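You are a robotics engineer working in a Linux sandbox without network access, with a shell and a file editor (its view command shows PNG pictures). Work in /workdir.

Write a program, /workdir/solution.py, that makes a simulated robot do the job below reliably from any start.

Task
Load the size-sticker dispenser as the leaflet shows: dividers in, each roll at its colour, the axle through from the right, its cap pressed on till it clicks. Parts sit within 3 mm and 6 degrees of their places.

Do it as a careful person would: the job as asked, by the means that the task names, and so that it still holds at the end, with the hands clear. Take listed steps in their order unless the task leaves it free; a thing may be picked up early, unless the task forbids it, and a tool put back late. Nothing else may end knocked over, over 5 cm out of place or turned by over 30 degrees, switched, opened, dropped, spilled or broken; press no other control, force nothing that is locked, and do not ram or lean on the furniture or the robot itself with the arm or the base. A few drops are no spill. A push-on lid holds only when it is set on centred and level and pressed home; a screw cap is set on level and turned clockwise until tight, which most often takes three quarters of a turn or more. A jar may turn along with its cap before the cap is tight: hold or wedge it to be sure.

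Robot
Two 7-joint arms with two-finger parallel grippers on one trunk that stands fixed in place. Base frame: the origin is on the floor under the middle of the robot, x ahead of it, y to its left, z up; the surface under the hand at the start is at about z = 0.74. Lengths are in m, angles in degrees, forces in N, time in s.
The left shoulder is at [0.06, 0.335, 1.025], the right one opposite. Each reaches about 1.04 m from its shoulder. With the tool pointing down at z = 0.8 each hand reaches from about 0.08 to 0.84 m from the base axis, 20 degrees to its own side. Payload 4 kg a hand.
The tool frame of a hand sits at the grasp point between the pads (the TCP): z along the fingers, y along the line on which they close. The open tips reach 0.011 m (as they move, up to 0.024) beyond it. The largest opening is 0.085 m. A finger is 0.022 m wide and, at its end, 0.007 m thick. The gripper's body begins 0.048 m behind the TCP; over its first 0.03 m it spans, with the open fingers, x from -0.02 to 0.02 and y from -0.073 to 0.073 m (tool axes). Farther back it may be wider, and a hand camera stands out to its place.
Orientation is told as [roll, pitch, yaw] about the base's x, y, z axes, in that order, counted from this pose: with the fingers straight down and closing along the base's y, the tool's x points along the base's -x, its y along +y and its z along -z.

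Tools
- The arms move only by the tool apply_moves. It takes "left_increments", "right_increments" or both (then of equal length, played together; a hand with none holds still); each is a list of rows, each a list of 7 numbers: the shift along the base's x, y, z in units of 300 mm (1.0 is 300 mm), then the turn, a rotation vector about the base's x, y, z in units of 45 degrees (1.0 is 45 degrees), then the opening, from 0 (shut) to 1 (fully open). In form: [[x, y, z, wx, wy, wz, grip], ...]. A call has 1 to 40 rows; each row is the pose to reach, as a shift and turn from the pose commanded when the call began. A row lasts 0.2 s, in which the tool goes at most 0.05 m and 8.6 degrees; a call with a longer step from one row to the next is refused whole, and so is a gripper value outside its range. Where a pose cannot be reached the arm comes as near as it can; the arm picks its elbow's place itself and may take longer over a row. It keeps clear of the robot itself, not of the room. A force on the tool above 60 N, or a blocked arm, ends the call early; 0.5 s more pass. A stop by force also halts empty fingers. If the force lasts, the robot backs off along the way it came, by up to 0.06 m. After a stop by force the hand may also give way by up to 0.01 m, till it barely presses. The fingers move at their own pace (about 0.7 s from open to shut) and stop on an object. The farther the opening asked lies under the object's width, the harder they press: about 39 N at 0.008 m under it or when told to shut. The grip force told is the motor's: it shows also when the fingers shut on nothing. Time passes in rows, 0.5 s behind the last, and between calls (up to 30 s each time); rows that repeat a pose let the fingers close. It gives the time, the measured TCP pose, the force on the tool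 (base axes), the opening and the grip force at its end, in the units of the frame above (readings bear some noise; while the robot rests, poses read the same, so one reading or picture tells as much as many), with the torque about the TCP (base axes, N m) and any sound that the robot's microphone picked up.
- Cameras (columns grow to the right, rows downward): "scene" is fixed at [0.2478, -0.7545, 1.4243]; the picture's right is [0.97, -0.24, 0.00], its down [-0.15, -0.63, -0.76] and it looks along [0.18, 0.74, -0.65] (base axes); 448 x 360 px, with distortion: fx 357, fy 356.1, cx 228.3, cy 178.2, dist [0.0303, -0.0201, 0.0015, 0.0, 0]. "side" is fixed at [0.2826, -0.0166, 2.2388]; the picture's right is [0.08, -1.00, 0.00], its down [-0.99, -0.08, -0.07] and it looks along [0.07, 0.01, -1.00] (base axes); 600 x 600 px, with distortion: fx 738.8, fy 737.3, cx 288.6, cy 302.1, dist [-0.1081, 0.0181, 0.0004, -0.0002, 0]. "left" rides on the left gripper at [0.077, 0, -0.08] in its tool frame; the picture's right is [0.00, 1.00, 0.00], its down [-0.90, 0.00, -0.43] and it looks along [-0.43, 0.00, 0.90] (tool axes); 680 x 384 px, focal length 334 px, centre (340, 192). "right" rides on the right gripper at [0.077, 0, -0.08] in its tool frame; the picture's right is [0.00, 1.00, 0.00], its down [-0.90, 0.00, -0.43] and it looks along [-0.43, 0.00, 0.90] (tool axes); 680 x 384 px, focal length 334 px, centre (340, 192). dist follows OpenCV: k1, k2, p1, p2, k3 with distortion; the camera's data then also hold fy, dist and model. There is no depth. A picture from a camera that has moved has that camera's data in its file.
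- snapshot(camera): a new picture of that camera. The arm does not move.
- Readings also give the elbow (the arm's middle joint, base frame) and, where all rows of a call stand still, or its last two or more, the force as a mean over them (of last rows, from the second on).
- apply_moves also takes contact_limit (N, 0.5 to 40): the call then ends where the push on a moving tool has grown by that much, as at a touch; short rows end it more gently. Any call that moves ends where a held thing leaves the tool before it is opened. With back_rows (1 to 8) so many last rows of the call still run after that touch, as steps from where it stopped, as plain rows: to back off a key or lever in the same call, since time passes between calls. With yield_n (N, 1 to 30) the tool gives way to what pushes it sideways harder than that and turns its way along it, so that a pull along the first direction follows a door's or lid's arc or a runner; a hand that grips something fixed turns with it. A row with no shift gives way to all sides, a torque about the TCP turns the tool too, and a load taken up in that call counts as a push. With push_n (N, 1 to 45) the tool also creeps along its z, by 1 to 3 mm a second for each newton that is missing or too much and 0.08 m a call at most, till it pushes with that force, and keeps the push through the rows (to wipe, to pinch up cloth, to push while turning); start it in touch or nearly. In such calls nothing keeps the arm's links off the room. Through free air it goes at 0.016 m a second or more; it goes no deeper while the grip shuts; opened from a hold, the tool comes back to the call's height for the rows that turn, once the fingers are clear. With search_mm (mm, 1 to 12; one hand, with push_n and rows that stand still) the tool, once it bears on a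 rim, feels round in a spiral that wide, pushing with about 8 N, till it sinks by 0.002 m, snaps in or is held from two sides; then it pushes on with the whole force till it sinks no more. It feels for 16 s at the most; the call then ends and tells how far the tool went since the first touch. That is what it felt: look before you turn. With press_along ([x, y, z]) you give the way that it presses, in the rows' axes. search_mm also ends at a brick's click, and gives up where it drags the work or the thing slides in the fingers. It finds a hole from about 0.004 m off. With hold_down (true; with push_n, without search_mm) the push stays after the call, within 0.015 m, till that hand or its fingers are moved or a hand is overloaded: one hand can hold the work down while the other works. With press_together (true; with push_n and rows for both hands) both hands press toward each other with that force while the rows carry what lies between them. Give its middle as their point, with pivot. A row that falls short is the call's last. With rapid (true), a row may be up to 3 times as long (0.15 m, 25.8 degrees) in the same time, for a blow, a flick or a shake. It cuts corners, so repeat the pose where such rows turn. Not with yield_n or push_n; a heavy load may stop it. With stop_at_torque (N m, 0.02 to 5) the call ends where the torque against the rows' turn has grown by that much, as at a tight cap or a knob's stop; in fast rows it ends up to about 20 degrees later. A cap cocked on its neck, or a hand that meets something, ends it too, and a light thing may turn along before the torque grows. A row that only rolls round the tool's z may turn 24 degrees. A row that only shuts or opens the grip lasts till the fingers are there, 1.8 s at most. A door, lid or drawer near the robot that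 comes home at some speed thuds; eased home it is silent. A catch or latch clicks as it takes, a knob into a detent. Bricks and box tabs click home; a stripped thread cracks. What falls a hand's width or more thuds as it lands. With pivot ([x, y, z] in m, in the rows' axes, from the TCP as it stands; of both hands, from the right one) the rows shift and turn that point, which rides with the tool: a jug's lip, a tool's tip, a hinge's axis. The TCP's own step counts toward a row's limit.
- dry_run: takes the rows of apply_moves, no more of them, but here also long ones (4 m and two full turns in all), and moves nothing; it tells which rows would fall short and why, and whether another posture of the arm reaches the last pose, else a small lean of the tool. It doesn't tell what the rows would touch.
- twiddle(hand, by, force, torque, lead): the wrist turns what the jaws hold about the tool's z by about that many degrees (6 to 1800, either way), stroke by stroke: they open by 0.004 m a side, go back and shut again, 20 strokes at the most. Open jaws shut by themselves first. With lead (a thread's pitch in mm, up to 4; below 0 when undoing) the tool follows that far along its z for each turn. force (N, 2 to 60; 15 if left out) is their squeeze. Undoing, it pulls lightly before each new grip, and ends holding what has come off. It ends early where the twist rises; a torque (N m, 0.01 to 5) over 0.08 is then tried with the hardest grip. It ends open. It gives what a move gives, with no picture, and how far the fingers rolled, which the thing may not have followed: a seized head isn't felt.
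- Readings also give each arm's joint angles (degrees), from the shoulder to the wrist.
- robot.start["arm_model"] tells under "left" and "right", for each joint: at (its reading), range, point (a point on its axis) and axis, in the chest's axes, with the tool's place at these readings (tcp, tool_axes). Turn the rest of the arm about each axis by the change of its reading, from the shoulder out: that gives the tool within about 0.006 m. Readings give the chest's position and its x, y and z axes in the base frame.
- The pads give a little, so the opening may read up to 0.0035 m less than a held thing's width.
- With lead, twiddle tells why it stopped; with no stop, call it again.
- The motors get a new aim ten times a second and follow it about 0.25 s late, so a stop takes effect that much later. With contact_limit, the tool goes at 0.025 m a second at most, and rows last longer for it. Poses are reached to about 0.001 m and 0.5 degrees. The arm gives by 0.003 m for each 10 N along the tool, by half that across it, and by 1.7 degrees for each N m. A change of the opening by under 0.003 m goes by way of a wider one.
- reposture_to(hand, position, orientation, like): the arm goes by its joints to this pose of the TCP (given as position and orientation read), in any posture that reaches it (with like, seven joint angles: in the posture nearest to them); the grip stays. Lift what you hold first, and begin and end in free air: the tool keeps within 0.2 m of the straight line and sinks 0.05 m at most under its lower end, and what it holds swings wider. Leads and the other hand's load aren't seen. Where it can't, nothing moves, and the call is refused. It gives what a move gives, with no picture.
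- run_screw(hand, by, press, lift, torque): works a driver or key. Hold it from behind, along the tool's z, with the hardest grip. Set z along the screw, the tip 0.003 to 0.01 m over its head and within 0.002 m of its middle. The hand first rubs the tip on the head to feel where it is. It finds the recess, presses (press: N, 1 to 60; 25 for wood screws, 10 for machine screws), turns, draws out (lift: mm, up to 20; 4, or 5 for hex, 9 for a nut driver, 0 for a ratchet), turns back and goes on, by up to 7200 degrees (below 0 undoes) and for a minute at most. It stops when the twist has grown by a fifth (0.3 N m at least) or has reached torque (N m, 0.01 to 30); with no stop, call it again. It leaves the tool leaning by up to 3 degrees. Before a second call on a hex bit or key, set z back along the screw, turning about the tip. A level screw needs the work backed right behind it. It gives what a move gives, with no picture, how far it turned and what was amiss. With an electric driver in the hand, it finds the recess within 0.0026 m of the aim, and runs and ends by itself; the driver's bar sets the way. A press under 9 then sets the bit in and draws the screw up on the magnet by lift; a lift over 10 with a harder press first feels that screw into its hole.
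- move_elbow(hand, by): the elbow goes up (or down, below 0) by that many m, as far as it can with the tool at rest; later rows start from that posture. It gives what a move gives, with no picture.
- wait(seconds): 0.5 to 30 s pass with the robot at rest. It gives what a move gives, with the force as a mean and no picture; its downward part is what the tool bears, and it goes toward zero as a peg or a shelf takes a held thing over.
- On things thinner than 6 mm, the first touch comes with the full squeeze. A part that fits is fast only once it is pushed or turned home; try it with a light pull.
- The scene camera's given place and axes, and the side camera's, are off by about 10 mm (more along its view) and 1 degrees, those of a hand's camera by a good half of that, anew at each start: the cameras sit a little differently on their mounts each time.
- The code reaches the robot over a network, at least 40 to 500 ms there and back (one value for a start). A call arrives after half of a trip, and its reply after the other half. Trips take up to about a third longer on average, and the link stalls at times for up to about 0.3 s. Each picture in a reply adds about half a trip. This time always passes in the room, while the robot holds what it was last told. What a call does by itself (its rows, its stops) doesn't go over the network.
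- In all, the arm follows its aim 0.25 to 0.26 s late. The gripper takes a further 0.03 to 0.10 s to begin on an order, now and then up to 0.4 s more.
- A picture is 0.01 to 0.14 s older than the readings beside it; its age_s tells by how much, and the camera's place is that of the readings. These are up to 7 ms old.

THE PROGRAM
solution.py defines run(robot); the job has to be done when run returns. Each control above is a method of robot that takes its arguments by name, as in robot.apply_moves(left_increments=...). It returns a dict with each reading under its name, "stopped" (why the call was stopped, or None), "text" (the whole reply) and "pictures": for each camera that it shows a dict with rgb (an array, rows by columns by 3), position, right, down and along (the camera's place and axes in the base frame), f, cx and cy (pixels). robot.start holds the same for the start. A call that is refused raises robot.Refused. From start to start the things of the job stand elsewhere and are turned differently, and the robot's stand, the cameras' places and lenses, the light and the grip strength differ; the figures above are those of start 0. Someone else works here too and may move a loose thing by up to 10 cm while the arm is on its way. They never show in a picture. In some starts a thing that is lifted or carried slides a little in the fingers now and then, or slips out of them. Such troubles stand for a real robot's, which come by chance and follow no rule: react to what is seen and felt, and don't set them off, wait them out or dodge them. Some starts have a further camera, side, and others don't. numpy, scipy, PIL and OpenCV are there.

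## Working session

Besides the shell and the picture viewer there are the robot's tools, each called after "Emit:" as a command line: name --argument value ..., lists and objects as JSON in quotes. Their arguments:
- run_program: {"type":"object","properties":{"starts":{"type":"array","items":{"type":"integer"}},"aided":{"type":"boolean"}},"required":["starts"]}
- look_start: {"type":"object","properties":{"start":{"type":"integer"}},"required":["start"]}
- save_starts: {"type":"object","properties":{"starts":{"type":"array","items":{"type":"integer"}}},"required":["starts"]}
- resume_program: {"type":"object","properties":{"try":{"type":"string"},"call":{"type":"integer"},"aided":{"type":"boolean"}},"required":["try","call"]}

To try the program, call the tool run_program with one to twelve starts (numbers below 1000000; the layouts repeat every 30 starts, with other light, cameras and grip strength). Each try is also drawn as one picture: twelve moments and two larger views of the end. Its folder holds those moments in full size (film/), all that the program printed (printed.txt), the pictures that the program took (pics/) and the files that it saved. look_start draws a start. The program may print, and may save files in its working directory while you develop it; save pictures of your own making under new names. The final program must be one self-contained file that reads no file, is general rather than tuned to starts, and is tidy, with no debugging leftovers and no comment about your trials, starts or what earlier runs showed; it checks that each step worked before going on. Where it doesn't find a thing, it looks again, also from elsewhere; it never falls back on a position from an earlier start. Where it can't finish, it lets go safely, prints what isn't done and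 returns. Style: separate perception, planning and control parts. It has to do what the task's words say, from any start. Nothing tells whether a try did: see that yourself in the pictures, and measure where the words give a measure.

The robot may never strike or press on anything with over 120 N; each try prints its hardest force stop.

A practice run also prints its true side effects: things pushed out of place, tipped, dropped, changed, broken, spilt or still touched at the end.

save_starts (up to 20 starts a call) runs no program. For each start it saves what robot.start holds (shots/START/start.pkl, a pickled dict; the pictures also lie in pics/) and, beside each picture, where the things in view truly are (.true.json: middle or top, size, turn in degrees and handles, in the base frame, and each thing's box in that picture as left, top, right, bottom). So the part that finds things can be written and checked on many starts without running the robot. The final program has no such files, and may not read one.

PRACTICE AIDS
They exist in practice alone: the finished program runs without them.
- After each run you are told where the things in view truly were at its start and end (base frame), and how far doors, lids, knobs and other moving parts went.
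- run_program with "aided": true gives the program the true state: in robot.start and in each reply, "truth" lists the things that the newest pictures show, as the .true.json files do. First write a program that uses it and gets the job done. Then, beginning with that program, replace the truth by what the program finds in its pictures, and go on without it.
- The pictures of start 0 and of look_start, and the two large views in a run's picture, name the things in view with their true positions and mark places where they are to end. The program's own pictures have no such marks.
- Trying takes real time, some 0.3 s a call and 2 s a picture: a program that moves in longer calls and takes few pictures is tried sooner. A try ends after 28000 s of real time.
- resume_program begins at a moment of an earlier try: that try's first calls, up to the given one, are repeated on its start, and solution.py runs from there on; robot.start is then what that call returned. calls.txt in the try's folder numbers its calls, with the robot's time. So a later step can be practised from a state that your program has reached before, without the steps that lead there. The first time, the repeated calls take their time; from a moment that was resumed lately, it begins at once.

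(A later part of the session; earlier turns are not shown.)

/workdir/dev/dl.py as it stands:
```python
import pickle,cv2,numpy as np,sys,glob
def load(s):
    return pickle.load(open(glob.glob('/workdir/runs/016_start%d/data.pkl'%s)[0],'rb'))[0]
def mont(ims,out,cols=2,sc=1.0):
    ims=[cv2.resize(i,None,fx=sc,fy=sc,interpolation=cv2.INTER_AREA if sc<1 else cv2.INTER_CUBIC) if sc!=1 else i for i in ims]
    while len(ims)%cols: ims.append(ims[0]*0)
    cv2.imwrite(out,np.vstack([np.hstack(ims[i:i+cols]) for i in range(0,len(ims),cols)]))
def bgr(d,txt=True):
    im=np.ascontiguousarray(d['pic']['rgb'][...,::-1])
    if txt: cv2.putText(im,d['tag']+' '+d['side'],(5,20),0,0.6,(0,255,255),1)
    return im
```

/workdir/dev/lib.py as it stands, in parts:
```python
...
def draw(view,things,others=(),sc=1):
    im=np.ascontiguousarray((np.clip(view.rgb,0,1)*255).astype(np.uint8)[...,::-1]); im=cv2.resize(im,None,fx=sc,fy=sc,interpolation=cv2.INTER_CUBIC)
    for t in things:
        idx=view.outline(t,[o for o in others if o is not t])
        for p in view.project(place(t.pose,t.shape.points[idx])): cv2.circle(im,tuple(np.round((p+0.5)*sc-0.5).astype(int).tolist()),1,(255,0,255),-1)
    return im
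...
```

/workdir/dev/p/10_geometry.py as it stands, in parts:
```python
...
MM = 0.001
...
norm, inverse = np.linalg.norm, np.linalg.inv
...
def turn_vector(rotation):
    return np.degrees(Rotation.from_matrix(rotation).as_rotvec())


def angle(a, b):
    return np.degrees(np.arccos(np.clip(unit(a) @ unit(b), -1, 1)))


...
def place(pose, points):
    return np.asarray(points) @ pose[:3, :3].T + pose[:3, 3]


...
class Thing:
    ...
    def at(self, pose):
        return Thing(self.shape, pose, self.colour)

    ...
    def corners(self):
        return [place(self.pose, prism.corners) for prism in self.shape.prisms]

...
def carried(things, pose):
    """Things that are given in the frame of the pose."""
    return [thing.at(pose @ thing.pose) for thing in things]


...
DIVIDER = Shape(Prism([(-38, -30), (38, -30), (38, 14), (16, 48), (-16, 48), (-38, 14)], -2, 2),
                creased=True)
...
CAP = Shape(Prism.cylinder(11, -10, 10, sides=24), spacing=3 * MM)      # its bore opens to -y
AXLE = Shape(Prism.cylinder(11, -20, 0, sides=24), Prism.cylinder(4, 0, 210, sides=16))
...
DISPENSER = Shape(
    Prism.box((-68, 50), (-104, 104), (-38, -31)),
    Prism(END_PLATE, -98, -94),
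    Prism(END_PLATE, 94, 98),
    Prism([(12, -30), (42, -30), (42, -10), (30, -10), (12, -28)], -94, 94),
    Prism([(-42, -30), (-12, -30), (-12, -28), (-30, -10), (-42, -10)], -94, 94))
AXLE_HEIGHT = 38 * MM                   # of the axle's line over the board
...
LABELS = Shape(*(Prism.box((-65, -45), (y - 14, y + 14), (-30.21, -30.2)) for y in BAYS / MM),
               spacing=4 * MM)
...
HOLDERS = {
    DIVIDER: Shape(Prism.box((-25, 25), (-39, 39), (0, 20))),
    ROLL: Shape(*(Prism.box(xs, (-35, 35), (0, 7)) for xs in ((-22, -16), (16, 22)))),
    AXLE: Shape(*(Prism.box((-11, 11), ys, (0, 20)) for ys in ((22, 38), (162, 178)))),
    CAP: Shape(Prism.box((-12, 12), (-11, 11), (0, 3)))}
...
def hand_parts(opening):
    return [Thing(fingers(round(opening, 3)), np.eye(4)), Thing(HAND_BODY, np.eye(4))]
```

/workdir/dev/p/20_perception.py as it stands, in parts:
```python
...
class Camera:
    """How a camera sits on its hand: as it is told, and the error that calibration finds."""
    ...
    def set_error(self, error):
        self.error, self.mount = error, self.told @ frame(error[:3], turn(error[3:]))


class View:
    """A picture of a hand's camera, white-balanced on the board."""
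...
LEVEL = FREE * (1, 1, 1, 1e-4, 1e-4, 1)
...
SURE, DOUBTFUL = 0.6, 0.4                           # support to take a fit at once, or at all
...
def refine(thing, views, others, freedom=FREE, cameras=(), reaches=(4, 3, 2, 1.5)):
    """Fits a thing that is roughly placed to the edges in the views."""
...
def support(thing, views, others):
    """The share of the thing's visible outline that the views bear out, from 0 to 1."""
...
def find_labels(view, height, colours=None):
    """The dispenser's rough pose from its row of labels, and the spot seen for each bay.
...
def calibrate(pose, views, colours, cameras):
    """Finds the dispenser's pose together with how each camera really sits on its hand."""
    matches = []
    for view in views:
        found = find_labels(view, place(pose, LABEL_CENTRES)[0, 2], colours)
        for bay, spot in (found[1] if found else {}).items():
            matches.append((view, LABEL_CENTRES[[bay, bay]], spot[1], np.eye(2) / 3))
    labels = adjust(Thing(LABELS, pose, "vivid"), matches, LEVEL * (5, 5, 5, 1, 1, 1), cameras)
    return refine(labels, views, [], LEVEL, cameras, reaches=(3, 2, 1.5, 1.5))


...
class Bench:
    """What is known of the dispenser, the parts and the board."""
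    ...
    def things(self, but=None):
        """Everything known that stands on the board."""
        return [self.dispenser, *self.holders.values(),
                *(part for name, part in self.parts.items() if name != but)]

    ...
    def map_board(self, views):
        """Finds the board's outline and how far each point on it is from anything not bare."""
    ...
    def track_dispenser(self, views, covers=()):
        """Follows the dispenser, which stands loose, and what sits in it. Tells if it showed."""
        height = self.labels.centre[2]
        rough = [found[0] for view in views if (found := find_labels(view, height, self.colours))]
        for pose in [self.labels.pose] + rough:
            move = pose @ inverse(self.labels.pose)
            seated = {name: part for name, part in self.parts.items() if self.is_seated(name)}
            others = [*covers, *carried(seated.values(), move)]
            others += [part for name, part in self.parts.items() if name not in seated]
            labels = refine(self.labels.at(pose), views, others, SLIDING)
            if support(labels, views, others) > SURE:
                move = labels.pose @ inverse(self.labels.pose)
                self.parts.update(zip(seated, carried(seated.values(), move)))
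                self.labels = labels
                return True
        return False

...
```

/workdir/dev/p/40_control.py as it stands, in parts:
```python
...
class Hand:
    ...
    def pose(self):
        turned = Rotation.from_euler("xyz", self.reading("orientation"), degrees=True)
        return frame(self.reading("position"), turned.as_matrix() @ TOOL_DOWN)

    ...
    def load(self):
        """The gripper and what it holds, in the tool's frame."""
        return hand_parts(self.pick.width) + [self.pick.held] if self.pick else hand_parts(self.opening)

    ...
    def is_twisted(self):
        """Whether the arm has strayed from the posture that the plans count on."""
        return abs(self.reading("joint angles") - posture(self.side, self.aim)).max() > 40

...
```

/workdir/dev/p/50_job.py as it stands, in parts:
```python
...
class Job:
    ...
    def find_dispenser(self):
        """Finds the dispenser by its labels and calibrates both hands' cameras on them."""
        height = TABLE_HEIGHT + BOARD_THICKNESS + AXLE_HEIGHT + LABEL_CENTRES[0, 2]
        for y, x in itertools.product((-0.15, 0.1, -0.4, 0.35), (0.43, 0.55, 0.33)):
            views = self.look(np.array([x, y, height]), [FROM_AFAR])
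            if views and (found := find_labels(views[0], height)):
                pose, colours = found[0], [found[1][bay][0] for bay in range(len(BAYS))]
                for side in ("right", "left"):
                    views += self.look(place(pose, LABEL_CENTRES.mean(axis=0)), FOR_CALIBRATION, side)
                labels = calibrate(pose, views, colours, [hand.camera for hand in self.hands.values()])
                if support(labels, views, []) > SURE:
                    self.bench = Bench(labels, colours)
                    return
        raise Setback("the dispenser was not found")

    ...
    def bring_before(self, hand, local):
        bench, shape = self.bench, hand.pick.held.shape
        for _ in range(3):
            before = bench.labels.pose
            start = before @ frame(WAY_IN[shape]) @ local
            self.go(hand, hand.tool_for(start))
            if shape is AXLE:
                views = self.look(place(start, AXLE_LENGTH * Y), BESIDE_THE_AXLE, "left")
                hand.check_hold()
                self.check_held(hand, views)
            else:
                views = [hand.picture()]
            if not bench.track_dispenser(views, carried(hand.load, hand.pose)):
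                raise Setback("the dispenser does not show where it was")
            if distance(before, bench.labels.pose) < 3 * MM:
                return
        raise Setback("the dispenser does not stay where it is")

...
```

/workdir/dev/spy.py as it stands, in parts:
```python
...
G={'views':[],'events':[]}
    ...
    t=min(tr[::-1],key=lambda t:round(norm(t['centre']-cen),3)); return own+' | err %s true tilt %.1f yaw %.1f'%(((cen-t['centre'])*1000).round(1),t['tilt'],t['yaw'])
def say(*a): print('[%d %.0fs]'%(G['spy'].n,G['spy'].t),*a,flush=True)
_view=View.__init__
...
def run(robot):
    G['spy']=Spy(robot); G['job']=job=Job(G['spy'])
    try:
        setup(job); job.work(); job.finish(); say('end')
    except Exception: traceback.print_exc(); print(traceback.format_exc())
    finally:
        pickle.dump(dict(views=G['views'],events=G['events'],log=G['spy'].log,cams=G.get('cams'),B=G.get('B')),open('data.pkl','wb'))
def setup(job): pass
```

Emit:
run_program --starts '[5,60,1]' --aided true

```text
start 5: the program ran to its end; ended at 1207 s after 511 calls; force stops 0; side effects: none; picture: runs/020_start5/film.png
truly, at the start (base frame, m): red sticker roll middle [0.54, 0.11, 0.777], turned 0.0 degrees; yellow sticker roll middle [0.54, -0.5, 0.777], turned 0.0 degrees; green sticker roll middle [0.54, -0.36, 0.777], turned 0.0 degrees; blue sticker roll middle [0.54, 0.18, 0.777], turned 0.0 degrees; purple sticker roll middle [0.54, -0.43, 0.777], turned 0.0 degrees; orange sticker roll middle [0.54, 0.04, 0.777], turned 0.0 degrees; divider middle [0.38, 0.2, 0.788], turned -90.0 degrees; divider middle [0.38, 0.16, 0.788], turned -90.0 degrees; divider middle [0.38, 0.12, 0.788], turned -90.0 degrees; divider middle [0.38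, 0.08, 0.788], turned -90.0 degrees; divider middle [0.38, 0.04, 0.788], turned -90.0 degrees; axle middle [0.379, -0.415, 0.767], turned -180.0 degrees; end cap middle [0.341, -0.1, 0.76], turned 0.0 degrees; sticker dispenser middle [0.481, -0.16, 0.779], turned -90.0 degrees; sticker kit board middle [0.44, -0.16, 0.755], turned -90.0 degrees; dispenser leaflet middle [0.76, -0.086, 0.873], turned -86.0 degrees
truly, at the end (base frame, m): red sticker roll middle [0.54, 0.11, 0.777], turned 0.0 degrees; yellow sticker roll middle [0.54, -0.5, 0.777], turned 0.0 degrees; green sticker roll middle [0.54, -0.36, 0.777], turned 0.0 degrees; blue sticker roll middle [0.54, 0.18, 0.777], turned 0.0 degrees; purple sticker roll middle [0.54, -0.43, 0.777], turned 0.0 degrees; orange sticker roll middle [0.54, 0.04, 0.777], turned 0.0 degrees; divider middle [0.38, 0.2, 0.788], turned -90.0 degrees; divider middle [0.38, 0.16, 0.788], turned -90.0 degrees; divider middle [0.38, 0.12, 0.788], turned -90.0 degrees; divider middle [0.38, 0.08, 0.788], turned -90.0 degrees; divider middle [0.467, -0.021, 0.788], turned -90.0 degrees; axle middle [0.379, -0.415, 0.767], turned -180.0 degrees; end cap middle [0.341, -0.1, 0.76], turned 0.0 degrees; red heater lead middle [0.59, 0.42, 0.743]; white probe lead middle [0.59, 0.52, 0.743]; red heater lead middle [0.59, 0.62, 0.743]
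[-26.34   0.06   0.   105.91   0.18  74.17  26.09]
[492 1158s]   locate red roll v156-162 0.78 at [100.9 270.2  28.7] tilt 90.1 yaw -0.3 | err [1.  0.4 1.6] true tilt 90.0 yaw 0.0  0.1s
[492 1158s]   locate yellow roll v156-162 0.68 at [ 100.1 -339.4   27.8] tilt 89.6 yaw 0.0 | err [0.3 0.8 0.7] true tilt 90.0 yaw 0.0  0.1s
[492 1158s]   locate green roll v156-162 0.78 at [ 100.2 -199.5   28.6] tilt 90.3 yaw 179.9 | err [0.3 0.7 1.4] true tilt 90.0 yaw 0.0  0.2s
[492 1158s]   locate blue roll v156-162 0.81 at [101.1 339.8  29.2] tilt 89.6 yaw 179.9 | err [ 1.2 -0.   2. ] true tilt 90.0 yaw 0.0  0.2s
[492 1158s]   locate purple roll v156-162 0.76 at [ 100.3 -269.5   28.3] tilt 90.1 yaw 179.8 | err [0.4 0.7 1.1] true tilt 90.0 yaw 0.0  0.2s
[492 1158s]   locate orange roll v156-162 0.60 at [100.5 200.2  28.7] tilt 90.0 yaw -0.2 | err [0.6 0.4 1.6] true tilt 90.0 yaw 0.0  0.2s
[492 1158s]   locate divider 1 v156-162 0.67 at [-59.2 240.8  38.7] tilt 1.5 yaw -0.3 | err [0.9 1.  0.6] true tilt 0.0 yaw -90.0  0.2s
[492 1158s]   locate divider 2 v156-162 0.71 at [-58.9 320.6  39. ] tilt 0.9 yaw 0.3 | err [1.2 0.8 0.9] true tilt 0.0 yaw -90.0  0.1s
[492 1158s]   locate divider 4 v156-162 0.66 at [-59.3 280.6  38.8] tilt 0.6 yaw -179.6 | err [0.9 0.8 0.7] true tilt 0.0 yaw -90.0  0.1s
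[492 1158s]   locate divider 5 v156-162 0.67 at [-58.9 360.7  39.2] tilt 1.1 yaw -0.2 | err [1.2 0.9 1.1] true tilt 0.0 yaw -90.0  0.1s
[492 1158s]   locate axle v156-162 0.76 at [ -60.1 -254.6   17.6] tilt 89.0 yaw -0.6 | err [1.  0.5 0.5] true tilt 90.0 yaw -180.0  0.2s
[492 1158s]   locate cap v156-162 0.74 at [-99.2  61.6   9.8] tilt 81.7 yaw -5.1 | err [-0.1  1.8 -0.3] true tilt 90.0 yaw 0.0  0.2s
[492 1158s]   locate divider 3 v156-162 0.68 at [  43.5 -131.8   39.7] tilt 0.6 yaw -0.1 | err [-0.4  0.4  1.6] true tilt 0.0 yaw -90.0  4.5s
[498 1175s]   locate divider 3 v163-165 0.76 at [  43.2 -132.3   39. ] tilt 1.0 yaw -0.1 | err [-0.7 -0.1  0.8] true tilt 0.0 yaw -90.0  0.1s
[498 1175s] PLAN right w4 o22 yaw 180 lean 1 cost 0.26 -> [49.7 64.4 38. ] yaw 180 lean 0 drop 0.0 0.2s
[502 1185s]     grip 3.8 miss [-0.32 -1.12 -0.18] F [-0.4 -0.2 -0.5]
[505 1190s]   track False v166 [49.6  0.4 38. ] -0.11
Setback: the dispenser does not show where it was.
[507 1197s]     touch right short [-0.4 -1.1  5.9] [-0.5  0.2  1. ]
Not in place: divider 1, divider 4, divider 2, divider 5, divider 3, red roll, yellow roll, green roll, blue roll, purple roll, orange roll, axle, cap.
[511 1207s] end

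start 60: the program ran to its end; ended at 1144 s after 510 calls; force stops 0; side effects: none; picture: runs/020_start60/film.png
truly, at the start (base frame, m): red sticker roll middle [0.49, 0.21, 0.777], turned 0.0 degrees; yellow sticker roll middle [0.49, -0.4, 0.777], turned 0.0 degrees; green sticker roll middle [0.49, -0.26, 0.777], turned 0.0 degrees; blue sticker roll middle [0.49, 0.28, 0.777], turned 0.0 degrees; purple sticker roll middle [0.49, -0.33, 0.777], turned 0.0 degrees; orange sticker roll middle [0.49, 0.14, 0.777], turned 0.0 degrees; divider middle [0.33, 0.3, 0.788], turned -90.0 degrees; divider middle [0.33, 0.26, 0.788], turned -90.0 degrees; divider middle [0.33, 0.22, 0.788], turned -90.0 degrees; divider middle [0.33, 0.18, 0.788], turned -90.0 degrees; divider middle [0.33, 0.14, 0.788], turned -90.0 degrees; axle middle [0.329, -0.315, 0.767], turned 180.0 degrees; end cap middle [0.291, 0.0, 0.76], turned 0.0 degrees; sticker dispenser middle [0.431, -0.06, 0.779], turned -90.0 degrees; sticker kit board middle [0.39, -0.06, 0.755], turned -90.0 degrees; red heater lead middle [0.54, 0.52, 0.743]
truly, at the end (base frame, m): red sticker roll middle [0.49, 0.21, 0.777], turned 0.0 degrees; yellow sticker roll middle [0.49, -0.4, 0.777], turned 0.0 degrees; green sticker roll middle [0.49, -0.26, 0.777], turned 0.0 degrees; blue sticker roll middle [0.49, 0.28, 0.777], turned 0.0 degrees; purple sticker roll middle [0.49, -0.33, 0.777], turned 0.0 degrees; orange sticker roll middle [0.49, 0.14, 0.777], turned 0.0 degrees; divider middle [0.33, 0.3, 0.788], turned -90.0 degrees; divider middle [0.33, 0.26, 0.788], turned -90.0 degrees; divider middle [0.33, 0.22, 0.788], turned -90.0 degrees; divider middle [0.33, 0.18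, 0.788], turned -90.0 degrees; divider middle [0.436, 0.076, 0.788], turned -90.0 degrees; axle middle [0.329, -0.315, 0.767], turned 180.0 degrees; end cap middle [0.291, 0.0, 0.76], turned 0.0 degrees; red heater lead middle [0.54, 0.52, 0.743]; white probe lead middle [0.54, 0.619, 0.743]; red heater plug middle [0.644, 0.496, 0.747], turned -90.0 degrees
 roll v156-162 0.88 at [100.2 269.6  27.6] tilt 89.7 yaw 179.9 | err [ 0.1 -0.4  0.4] true tilt 90.0 yaw 0.0  0.1s
[491 1090s]   locate yellow roll v156-162 0.89 at [ 100.5 -340.2   28. ] tilt 89.7 yaw -0.1 | err [ 0.4 -0.3  0.8] true tilt 90.0 yaw 0.0  0.2s
[491 1090s]   locate green roll v156-162 0.84 at [ 100.4 -200.3   28. ] tilt 89.9 yaw 0.2 | err [ 0.3 -0.4  0.7] true tilt 90.0 yaw 0.0  0.1s
[491 1090s]   locate blue roll v156-162 0.89 at [100.2 339.2  28.2] tilt 88.9 yaw 179.8 | err [ 0.2 -0.8  1. ] true tilt 90.0 yaw 0.0  0.1s
[491 1090s]   locate purple roll v156-162 0.78 at [ 100.4 -270.4   28.1] tilt 90.1 yaw -0.0 | err [ 0.4 -0.4  0.9] true tilt 90.0 yaw 0.0  0.1s
[491 1090s]   locate orange roll v156-162 0.85 at [100.2 199.5  27.6] tilt 90.3 yaw 0.0 | err [ 0.2 -0.5  0.4] true tilt 90.0 yaw 0.0  0.2s
[491 1090s]   locate divider 2 v156-162 0.66 at [-59.7 239.5  38.5] tilt 0.5 yaw -179.8 | err [ 0.3 -0.5  0.3] true tilt 0.0 yaw -90.0  0.2s
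[491 1090s]   locate divider 3 v156-162 0.67 at [-60.  319.6  37.9] tilt 0.1 yaw -179.8 | err [ 0.  -0.4 -0.3] true tilt 0.0 yaw -90.0  0.1s
[491 1090s]   locate divider 4 v156-162 0.75 at [  46.1 -137.7   38.7] tilt 0.4 yaw 179.7 | err [ 0.  -0.8  0.5] true tilt 0.0 yaw -90.0  3.5s
[491 1090s]   locate divider 5 v156-162 0.68 at [-60.  359.8  37.8] tilt 0.3 yaw 0.2 | err [-0.1 -0.2 -0.5] true tilt 0.0 yaw -90.0  0.2s
[491 1090s]   locate axle v156-162 0.75 at [ -59.9 -255.5   17.9] tilt 89.6 yaw -0.2 | err [ 1.1 -0.6  0.6] true tilt 90.0 yaw 180.0  0.3s
[491 1090s]   locate cap v156-162 0.77 at [-99.9  59.    8.9] tilt 88.8 yaw 179.9 | err [-0.9 -1.  -1.3] true tilt 90.0 yaw 0.0  0.2s
[491 1090s]   locate divider 1 v156-162 0.53 at [-59.6 279.6  39.3] tilt 1.2 yaw 0.2 | err [ 0.4 -0.4  1.1] true tilt 0.0 yaw -90.0  5.7s
[497 1112s]   track True v163 [49.9 -0.1 38. ] 0.0
[497 1112s]   locate divider 4 v163-165 0.65 at [  45.7 -137.2   38.4] tilt 0.2 yaw 179.7 | err [-0.3 -0.3  0.2] true tilt 0.0 yaw -90.0  0.1s
[497 1112s] PLAN right w4 o22 yaw 180 lean 0 cost 0.24 -> [49.9 63.9 38. ] yaw -180 lean 0 drop 0.0 0.2s
[501 1122s]     grip 3.8 miss [-1.2 -0.1  0.1] F [ 0.1  0.3 -0.2]
[504 1127s]   track False v166 [49.9 -0.1 38. ] 0.0
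Setback: the dispenser does not show where it was.
[506 1134s]     touch right short [-0.3 -0.1  4.6] [0.5 0.6 0.9]
Not in place: divider 2, divider 1, divider 3, divider 5, divider 4, red roll, yellow roll, green roll, blue roll, purple roll, orange roll, axle, cap.
[510 1144s] end

start 1: the program ran to its end; ended at 1052 s after 496 calls; force stops 0; side effects: none; picture: runs/020_start1/film.png
truly, at the start (base frame, m): red sticker roll middle [0.59, 0.01, 0.777], turned 0.0 degrees; yellow sticker roll middle [0.59, -0.6, 0.777], turned 0.0 degrees; green sticker roll middle [0.59, -0.46, 0.777], turned 0.0 degrees; blue sticker roll middle [0.59, 0.08, 0.777], turned 0.0 degrees; purple sticker roll middle [0.59, -0.53, 0.777], turned 0.0 degrees; orange sticker roll middle [0.59, -0.06, 0.777], turned 0.0 degrees; divider middle [0.43, 0.1, 0.788], turned -90.0 degrees; divider middle [0.43, 0.06, 0.788], turned -90.0 degrees; divider middle [0.43, 0.02, 0.788], turned -90.0 degrees; divider middle [0.43, -0.02, 0.788], turned -90.0 degrees; divider middle [0.43, -0.06, 0.788], turned -90.0 degrees; axle middle [0.429, -0.515, 0.767], turned 180.0 degrees; end cap middle [0.391, -0.2, 0.76], turned 0.0 degrees; red heater lead middle [0.64, 0.32, 0.743]; sticker kit board middle [0.49, -0.26, 0.755], turned -90.0 degrees; sticker dispenser middle [0.531, -0.26, 0.779], turned -90.0 degrees
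truly, at the end (base frame, m): red sticker roll middle [0.59, 0.01, 0.777], turned 0.0 degrees; yellow sticker roll middle [0.59, -0.6, 0.777], turned 0.0 degrees; green sticker roll middle [0.59, -0.46, 0.777], turned 0.0 degrees; blue sticker roll middle [0.59, 0.08, 0.777], turned 0.0 degrees; purple sticker roll middle [0.59, -0.53, 0.777], turned 0.0 degrees; orange sticker roll middle [0.59, -0.06, 0.777], turned 0.0 degrees; divider middle [0.43, 0.1, 0.788], turned -90.0 degrees; divider middle [0.43, 0.06, 0.788], turned -90.0 degrees; divider middle [0.43, 0.02, 0.788], turned -90.0 degrees; divider middle [0.43, -0.02, 0.788], turned -90.0 degrees; divider middle [0.516, -0.117, 0.788], turned -90.0 degrees; axle middle [0.429, -0.515, 0.767], turned 180.0 degrees; end cap middle [0.391, -0.2, 0.76], turned 0.0 degrees; red heater lead middle [0.64, 0.52, 0.743]; white probe lead middle [0.64, 0.419, 0.743]
ight short [-0.8 -0.9  6.1] [ 0.2 -0.4  0.1]
[477 1006s]   locate red roll v156-162 0.87 at [100.1 270.2  27.9] tilt 90.0 yaw -179.8 | err [0.1 0.1 0.4] true tilt 90.0 yaw 0.0  0.2s
[477 1006s]   locate yellow roll v156-162 0.88 at [ 100.1 -339.5   28. ] tilt 89.1 yaw -0.0 | err [0.1 0.5 0.5] true tilt 90.0 yaw 0.0  0.2s
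[477 1006s]   locate green roll v156-162 0.84 at [ 100.1 -199.7   28. ] tilt 90.3 yaw 179.9 | err [0.  0.2 0.5] true tilt 90.0 yaw 0.0  0.1s
[477 1006s]   locate blue roll v156-162 0.88 at [100.1 339.9  27.9] tilt 90.5 yaw -0.2 | err [ 0.1 -0.2  0.5] true tilt 90.0 yaw 0.0  0.1s
[477 1006s]   locate purple roll v156-162 0.81 at [ 100.1 -269.8   27.8] tilt 89.8 yaw -0.1 | err [0.1 0.2 0.3] true tilt 90.0 yaw 0.0  0.2s
[477 1006s]   locate orange roll v156-162 0.83 at [100.2 200.   27.9] tilt 90.3 yaw -0.0 | err [ 0.2 -0.   0.5] true tilt 90.0 yaw 0.0  0.2s
[477 1006s]   locate divider 1 v156-162 0.64 at [-59.4 240.   39.2] tilt 0.8 yaw 180.0 | err [ 0.6 -0.1  0.7] true tilt 0.0 yaw -90.0  0.1s
[477 1006s]   locate divider 3 v156-162 0.68 at [-60.  360.2  38.8] tilt 0.5 yaw 0.1 | err [-0.1  0.1  0.3] true tilt 0.0 yaw -90.0  0.1s
[477 1006s]   locate divider 4 v156-162 0.63 at [-59.8 280.1  38.6] tilt 0.7 yaw 0.2 | err [0.2 0.  0.1] true tilt 0.0 yaw -90.0  0.1s
[477 1006s]   locate divider 5 v156-162 0.68 at [-59.8 320.2  38.6] tilt 0.7 yaw -179.8 | err [0.2 0.1 0.1] true tilt 0.0 yaw -90.0  0.1s
[477 1006s]   locate axle v156-162 0.76 at [ -59.8 -254.6   18.2] tilt 89.0 yaw -0.5 | err [1.1 0.3 0.8] true tilt 90.0 yaw 180.0  0.3s
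[477 1006s]   locate cap v156-162 0.78 at [-99.3  60.7   9.9] tilt 94.4 yaw 178.0 | err [-0.3  0.6 -0.5] true tilt 90.0 yaw 0.0  0.2s
[477 1006s]   locate divider 2 v156-162 0.79 at [   9.1 -144.5   38.9] tilt 0.2 yaw 0.1 | err [0.  0.4 0.4] true tilt 0.0 yaw -90.0  4.0s
[483 1022s]   locate divider 2 v163-165 0.80 at [   8.6 -144.9   38.9] tilt 0.5 yaw 0.1 | err [-0.5 -0.   0.5] true tilt 0.0 yaw -90.0  0.1s
[483 1022s] PLAN right w4 o22 yaw -180 lean 1 cost 0.20 -> [50.  63.9 38. ] yaw 180 lean 0 drop 0.0 0.2s
[487 1031s]     grip 3.9 miss [ 0.13 -0.1   0.89] F [ 0.4 -1.  -0.1]
[490 1037s]   track False v166 [50.  -0.1 38. ] -0.02
Setback: the dispenser does not show where it was.
[492 1043s]     touch right short [ 0.2 -0.4  5.3] [ 0.1  1.1 -0.1]
Not in place: divider 1, divider 4, divider 5, divider 3, divider 2, red roll, yellow roll, green roll, blue roll, purple roll, orange roll, axle, cap.
[496 1052s] end
```

```bash
cd /workdir/dev && python3 - <<'EOF'
s=open('spy.py').read()
s=s.replace("def say(*a): print('[%d %.0fs]'%(G['spy'].n,G['spy'].t),*a,flush=True)","""LOG=open('log.txt','w'); _print=print
def print(*a,**k): _print(*a,file=LOG,flush=True)
def say(*a): print('[%d %.0fs]'%(G['spy'].n,G['spy'].t),*a)""")
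s=s.replace("        pickle.dump(dict(views","        _print(*[l[:110] for l in open('log.txt').read().split('\\n') if l.startswith(('Setback','Not in','The disp','Trace','TEST'))][-6:],sep='\\n')\n        pickle.dump(dict(views")
open('spy.py','w').write(s)
EOF
cat >> lib.py <<'EOF'

class Run:
    def __init__(s,name):
        s.d=pickle.load(open(glob.glob('/workdir/runs/%s/data.pkl'%name)[0],'rb')); s.cams={}; s.B=s.d['B']; s.events=s.d['events']; s.cache={}
        for v in s.d['views']:
            if v['side'] not in s.cams:
                s.cams[v['side']]=c=Camera(v['pic'],v['tool'])
                if s.d['cams']: c.set_error(s.d['cams'][v['side']])
    def view(s,i):
        v=s.d['views'][i]; pic=dict(v['pic']); pic['rgb']=cv2.imdecode(pic['rgb'],1)
        w=View(pic,s.cams[v['side']],v['tool'],v['width']); w.truth=v['truth']; w.id=i; return w
    def bench(s,st,board=True):
        b=Bench(Thing(LABELS,st['labels'],'vivid'),st['colours'])
        b.parts={n:b.kit[n].at(p) for n,p in st['parts'].items()}; b.holders={n:Thing(HOLDERS[b.kit[n].shape],p) for n,p in st['holders'].items()}
        if board:
            ids=[e[2] for e in s.events if e[0]=='locate'][0]; b.map_board([s.view(i) for i in ids])
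        return b
    def truth(s,b,views):
        n={DIVIDER:'divider',CAP:'end cap',AXLE:'axle'}.get(b.shape) or b.colour+' st'
        cen=place(b.pose,(b.shape.corners.max(0)+b.shape.corners.min(0))/2)
        tr=[t for v in views for t in v.truth or [] if n in t['name']]
        own='at %s tilt %.1f'%(((cen-s.B)/MM).round(1),angle(b.pose[:3,2] if b.shape is DIVIDER else b.pose[:3,1],Z))
        if not tr: return own
        t=min(tr[::-1],key=lambda t:round(norm(t['centre']-cen),3)); return own+' | err %s true tilt %.1f'%(((cen-t['centre'])*1000).round(1),t['tilt'])
EOF
head -40 ../runs/020_start5/printed.txt | cut -c1-200
cat > t.py <<'EOF'
from lib import *
ims=[]
for n in ('020_start5','020_start60'):
    r=Run(n); e=[e for e in r.events if e[0]=='track' and len(e[2])==1][0]; b=r.bench(e[3],False); v=r.view(e[2][0])
    cov=carried(hand_parts(0.004),v.tool)
    print(support(b.labels,[v],[]),support(b.labels,[v],cov),support(b.labels,[v],cov[:1]))
    ims.append(draw(v,[b.labels],[]))
    ims+=[draw(r.view(i),[]) for i in (0,1,3,4,5,6,13,14,15,16,17)] if n[-1]=='5' else []
mont(ims,'../tmp/a.png',3,0.9)
EOF
python3 t.py
```

```text
[12 26s]   reposture right [101.2  -5.1  48.8 134.1  38.6  39.4 -80.2] [ 51.03  -1.51   0.   132.38  32.95  37.2  -75.46]
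[18 43s]   reposture right [ -6.3  24.4 -43.5  99.8  18.8  63.1  46.7] [ 25.56  18.71   0.   100.63   0.2   60.52  64.24]
[22 52s]   reposture right [ 60.6  22.6  49.3 102.4 -18.9  63.5 -94.8] [  25.68   18.56    0.    100.83    0.1    60.43 -115.63]
[37 86s] dispenser [ 440.11 -159.81  749.87] [ 0.   -0.   -0.09] [array([ 1.37,  1.66, -4.04,  0.61, -0.12,  0.22]), array([-0.46, -0.68, -7.17,  0.49,  0.38,  0.05])]
[52 114s]   track True v13 [49.5  0.4 38. ] -0.32
[52 114s]   locate red roll v13-19 0.76 at [100.9 270.2  29.7] tilt 89.8 yaw -0.3 | err [1.  0.4 2.5] true tilt 90.0 yaw 0.0  2.2s
[52 114s]   locate yellow roll v13-19 0.66 at [  99.8 -339.4   28.2] tilt 89.3 yaw -0.3 | err [-0.1  0.8  1.1] true tilt 90.0 yaw 0.0  2.2s
[52 114s]   locate green roll v13-19 0.78 at [  99.7 -199.6   28.3] tilt 90.6 yaw -179.8 | err [-0.2  0.6  1.1] true tilt 90.0 yaw 0.0  2.0s
[52 114s]   locate blue roll v13-19 0.84 at [101.  339.7  29.5] tilt 89.6 yaw -180.0 | err [ 1.1 -0.1  2.4] true tilt 90.0 yaw 0.0  1.9s
[52 114s]   locate purple roll v13-19 0.67 at [ 100.  -269.7   27.8] tilt 90.8 yaw -179.6 | err [0.1 0.5 0.6] true tilt 90.0 yaw 0.0  1.9s
[52 114s]   locate orange roll v13-19 0.61 at [100.7 200.1  28.9] tilt 89.8 yaw -0.1 | err [0.8 0.3 1.7] true tilt 90.0 yaw 0.0  1.9s
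[52 114s]   locate divider 1 v13-19 0.61 at [-59.2 240.5  39.9] tilt 0.3 yaw -0.1 | err [0.9 0.7 1.8] true tilt 0.0 yaw -90.0  6.8s
[52 114s]   locate divider 2 v13-19 0.54 at [-58.6 200.8  42.1] tilt 1.4 yaw 0.2 | err [1.5 1.  3.9] true tilt 0.0 yaw -90.0  7.2s
[52 114s]   locate divider 3 v13-19 0.56 at [-58.6 320.1  42.5] tilt 0.9 yaw 179.8 | err [1.5 0.3 4.3] true tilt 0.0 yaw -90.0  8.6s
[52 114s]   locate divider 4 v13-19 0.69 at [-59.1 280.4  40.2] tilt 0.6 yaw 179.8 | err [1.  0.6 2. ] true tilt 0.0 yaw -90.0  4.4s
[52 114s]   locate divider 5 v13-19 0.74 at [-59.  360.4  39.7] tilt 0.4 yaw -0.3 | err [1.1 0.6 1.6] true tilt 0.0 yaw -90.0  4.2s
[52 114s]   locate axle v13-19 0.71 at [ -60.2 -254.6   18.1] tilt 89.1 yaw -0.3 | err [0.9 0.6 0.9] true tilt 90.0 yaw -180.0  3.6s
[52 114s]   locate cap v13-19 0.79 at [-99.2  60.8  10.8] tilt 91.0 yaw -1.5 | err [-0.1  1.   0.7] true tilt 90.0 yaw 0.0  4.0s
[58 156s]   locate divider 2 v20-22 0.71 at [-59.7 200.   39.7] tilt 0.4 yaw -0.0 | err [0.4 0.1 1.6] true tilt 0.0 yaw -90.0  0.2s
[58 156s] PLAN right w4 o22 yaw 180 lean 0 cost 0.23 -> [ 49.2 -63.6  38. ] yaw 180 lean 0 drop 0.0 0.3s
[62 166s]     grip 4.0 miss [ 0.64  0.19 -0.43] F [-1.5  0.   0.6]
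[65 172s]   track False v23 [49.5  0.4 38. ] -0.32
Setback: the dispenser does not show where it was.
[67 179s]     touch right short [0.5 0.3 7. ] [ 0.  -0.5  0.8]
[86 212s]   locate red roll v24-30 0.76 at [100.8 270.3  29. ] tilt 90.1 yaw -0.5 | err [0.9 0.5 1.9] true tilt 90.0 yaw 0.0  0.2s
[86 212s]   locate yellow roll v24-30 0.67 at [ 100.1 -339.4   28.4] tilt 89.6 yaw -0.0 | err [0.2 0.7 1.2] true tilt 90.0 yaw 0.0  0.2s
[86 212s]   locate green roll v24-30 0.80 at [ 100.1 -199.6   28.4] tilt 90.4 yaw -179.9 | err [0.2 0.6 1.3] true tilt 90.0 yaw 0.0  0.2s
[86 212s]   locate blue roll v24-30 0.81 at [100.8 339.7  29.7] tilt 89.7 yaw 179.9 | err [ 0.9 -0.1  2.6] true tilt 90.0 yaw 0.0  0.2s
[86 212s]   locate purple roll v24-30 0.74 at [ 100.  -269.7   28.3] tilt 90.1 yaw 179.9 | err [0.1 0.5 1.2] true tilt 90.0 yaw 0.0  0.1s
[86 212s]   locate orange roll v24-30 0.60 at [100.3 200.1  28.9] tilt 90.1 yaw -0.4 | err [0.4 0.3 1.8] true tilt 90.0 yaw 0.0  9.8s
[86 212s]   locate divider 1 v24-30 0.67 at [-58.9 240.4  39.5] tilt 1.9 yaw 0.4 | err [1.2 0.6 1.4] true tilt 0.0 yaw -90.0  0.4s
[86 212s]   locate divider 3 v24-30 0.75 at [  11.  -147.3   39.3] tilt 0.6 yaw -179.9 | err [0.1 0.8 1.2] true tilt 0.0 yaw -90.0  5.6s
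[86 212s]   locate divider 4 v24-30 0.66 at [-58.7 280.5  39.7] tilt 1.4 yaw -179.4 | err [1.4 0.6 1.6] true tilt 0.0 yaw -90.0  0.2s
[86 212s]   locate divider 5 v24-30 0.68 at [-58.8 360.4  39.6] tilt 0.8 yaw -0.2 | err [1.3 0.6 1.4] true tilt 0.0 yaw -90.0  0.2s
[86 212s]   locate axle v24-30 0.77 at [ -60.1 -254.6   17.7] tilt 89.0 yaw -0.5 | err [1.  0.6 0.6] true tilt 90.0 yaw -180.0  0.2s
[86 212s]   locate cap v24-30 0.74 at [-99.2  60.9  10.2] tilt 87.9 yaw -1.6 | err [-0.1  1.1  0.1] true tilt 90.0 yaw 0.0  0.2s
[86 212s]   locate divider 2 v24-30 0.58 at [-56.9 320.4  43.6] tilt 3.4 yaw 0.2 | err [3.2 0.6 5.4] true tilt 0.0 yaw -90.0  10.3s
[92 250s]   locate divider 3 v31-33 0.75 at [  10.9 -147.7   39.2] tilt 0.5 yaw -180.0 | err [-0.   0.5  1. ] true tilt 0.0 yaw -90.0  0.3s
[92 250s] PLAN right w4 o22 yaw -180 lean 1 cost 0.29 -> [50.  64.4 38. ] yaw 180 lean 0 drop 0.0 0.3s
[96 260s]     grip 4.1 miss [-0.11 -0.48  0.31] F [0.2 0.  0. ]
0.45662015676498413 0.0 0.45662015676498413
0.4601770043373108 0.0 0.4601770043373108
```

View /workdir/tmp/a.png

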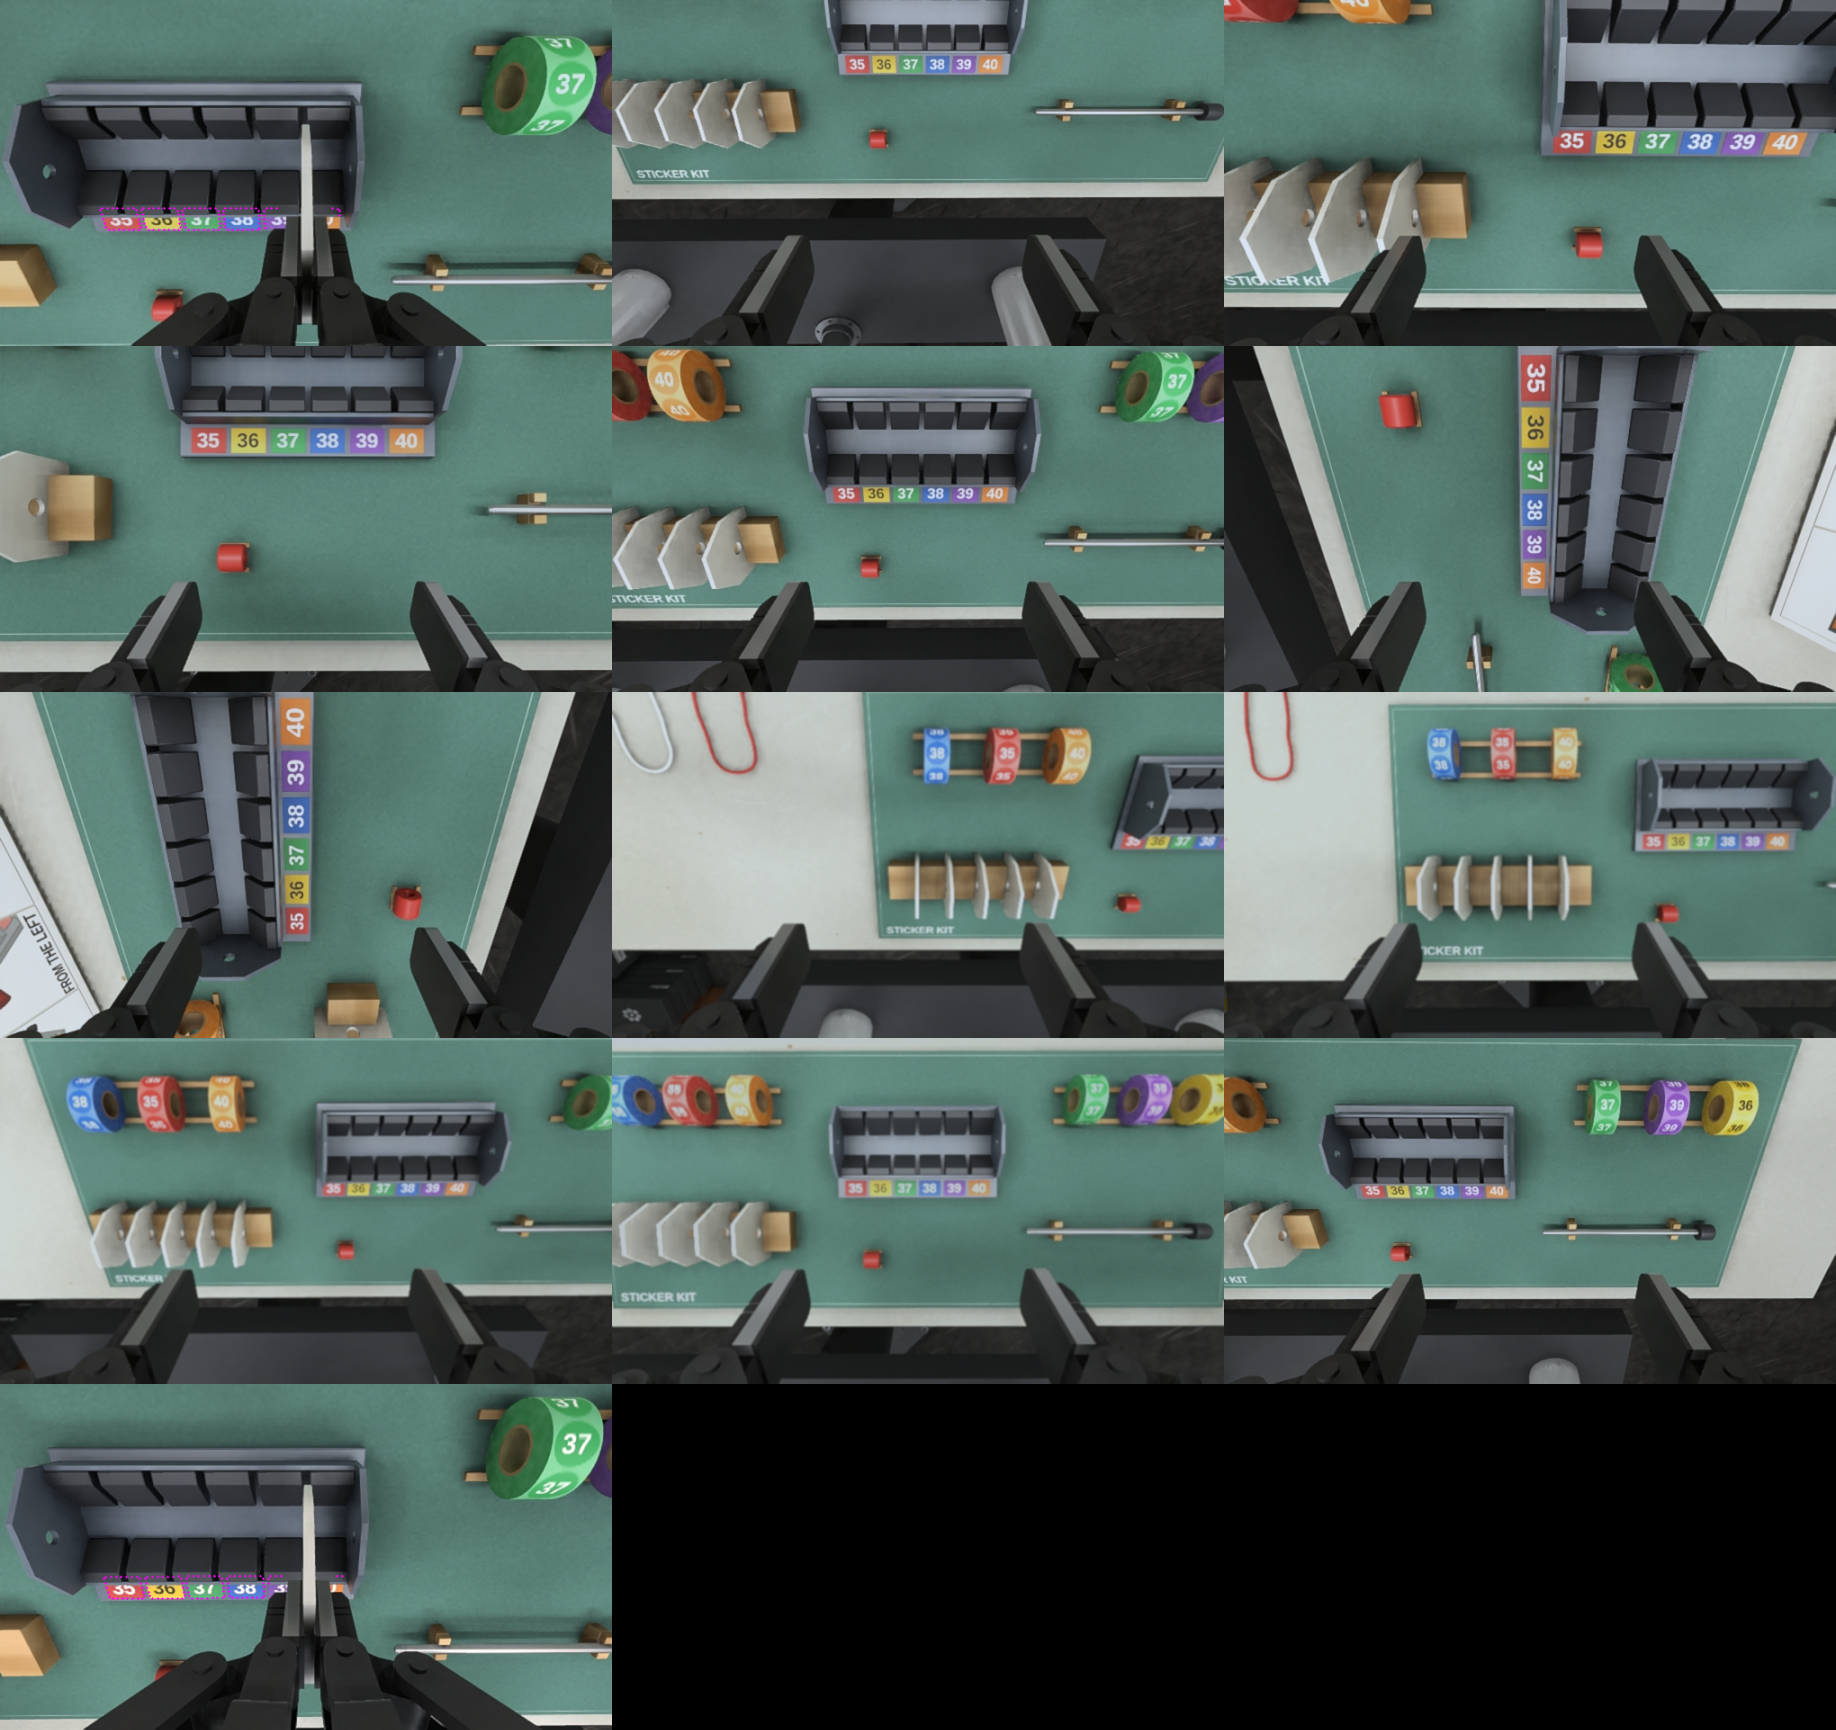

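```bash
cd /workdir/dev && ls -l --time-style=full-iso ../runs/020_*/printed.txt ../runs/020_start5/pics | sed -n '1,8p;$p' | cut -c30-150; python3 - <<'EOF'
p='p/20_perception.py'; s=open(p).read()
s=s.replace('''    return refine(labels, views, [], LEVEL, cameras, reaches=(3, 2, 1.5, 1.5))''','''    return refine(labels, views, [Thing(DISPENSER, labels.pose)], LEVEL, cameras, reaches=(3, 2, 1.5, 1.5))''')
s=s.replace('''            others = [*covers, *carried(seated.values(), move)]''','''            others = [*covers, Thing(DISPENSER, pose), *carried(seated.values(), move)]''')
open(p,'w').write(s)
p='p/50_job.py'; s=open(p).read()
s=s.replace("bench.track_dispenser(views, carried(hand.load, hand.pose))","bench.track_dispenser(views, carried([hand.pick.held], hand.pose))")
s=s.replace("support(labels, views, []) > SURE","support(labels, views, [Thing(DISPENSER, labels.pose)]) > SURE")
open(p,'w').write(s)
p='p/40_control.py'; s=open(p).read()
s=s.replace(".max() > 40",".max() > 75")
open(p,'w').write(s)
EOF
cat > t_cal.py <<'EOF'
from lib import *
for n in sys.argv[1:]:
    r=Run(n); B=np.round(r.B,2); B[2]=0.749
    first=[e for e in r.events if e[0]=='locate'][0][2][0]
    for c in r.cams.values(): c.set_error(np.zeros(6))
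    vs=[r.view(i) for i in range(first)]; f=find_labels(vs[0],0.7568); colours=[f[1][b][0] for b in range(6)]
    L=calibrate(f[0],vs,colours,list(r.cams.values())); K=B+[.05,0,.038]
    print(n,'was',(r.B-B)/MM,'now',(L.pose[:3,3]-K)/MM,turn_vector(L.pose[:3,:3])[2].round(2),[c.error*([1000]*3+[1]*3) for c in r.cams.values()],np.array([support(L,[v],[Thing(DISPENSER,L.pose)]) for v in vs]))
    k=0
    for e in r.events:
        if e[0]=='track' and k<7:
            k+=1; b=r.bench(e[3],False); b.labels=L; b.floor=L.pose[2,3]-AXLE_HEIGHT; v=[r.view(i) for i in e[2]]
            ok=b.track_dispenser(v); print('   ',len(v),ok,(b.labels.pose[:3,3]-K)/MM,turn_vector(b.labels.pose[:3,:3])[2].round(2),'%.2f'%support(b.labels,v,b.things()))
EOF
python3 t_cal.py 020_start5 020_start60 020_start1
```

```text
3 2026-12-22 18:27:33.828615725 +0000 ../runs/020_start1/printed.txt
2 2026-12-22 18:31:33.706604330 +0000 ../runs/020_start5/printed.txt
8 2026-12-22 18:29:35.898609621 +0000 ../runs/020_start60/printed.txt



90 1970-01-01 00:00:00.000000000 +0000 000_left.json
46 1970-01-01 00:00:00.000000000 +0000 000_left.png
64 1970-01-01 00:00:00.000000000 +0000 555_right.png
020_start5 was [0.11 0.19 0.87] now [0.13 0.22 0.88] -0.06 [array([-0., -0.,  0.,  0.,  0.,  0.]), array([ 0.,  0., -0., -0., -0.,  0.])] [0.13 0.04 0.12 0.15 0.18 0.02 0.21 0.09 0.2  0.19 0.32 0.34 0.17]
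    7 False [0.13 0.22 0.88] -0.06 0.21
    1 True [-1.96 -0.49  0.88] 0.04 0.78
    7 True [-2.66  1.44  0.88] -0.21 0.68
    3 True [-3.28 -0.96  0.88] -0.04 0.79
    1 False [0.13 0.22 0.88] -0.06 0.00
    7 True [-5.43  0.79  0.88] -0.12 0.68
    3 True [-2.81  5.8   0.88] 0.1 0.64
020_start60 was [-0.05 -0.03  0.76] now [-0.05 -0.03  0.72] 0.04 [array([-0., -0., -0., -0.,  0.,  0.]), array([ 0., -0., -0.,  0., -0.,  0.])] [0.17 0.05 0.02 0.19 0.07 0.23 0.44 0.08 0.11 0.03 0.18 0.06 0.05]
    7 True [ 1.12 -7.17  0.72] -0.19 0.59
    1 False [-0.05 -0.03  0.72] 0.04 0.00
    7 True [ 1.56 -7.29  0.72] 0.05 0.58
    3 True [ 8.91 -1.48  0.72] 0.08 0.67
    1 False [-0.05 -0.03  0.72] 0.04 0.00
    7 True [ 8.43 -0.77  0.72] -0.05 0.67
    3 True [ 9.08 -0.41  0.72] -0.09 0.70
020_start1 was [-0.03 -0.09  0.55] now [-0.03 -0.07  0.53] -0.02 [array([ 0., -0., -0., -0.,  0.,  0.]), array([ 0.,  0.,  0.,  0.,  0., -0.])] [0.07 0.1  0.38 0.46 0.43 0.52 0.49 0.14 0.49 0.5  0.3  0.15 0.15]
    7 False [-0.03 -0.07  0.53] -0.02 0.44
    1 True [ 1.9  -0.84  0.53] -1.4 0.75
    7 False [-0.03 -0.07  0.53] -0.02 0.28
    3 True [ 2.66 -1.26  0.53] -1.1 0.66
    1 True [-0.89  1.09  0.53] -1.44 0.79
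    7 False [-0.03 -0.07  0.53] -0.02 0.45
    3 True [-2.71  0.12  0.53] -1.11 0.61
```

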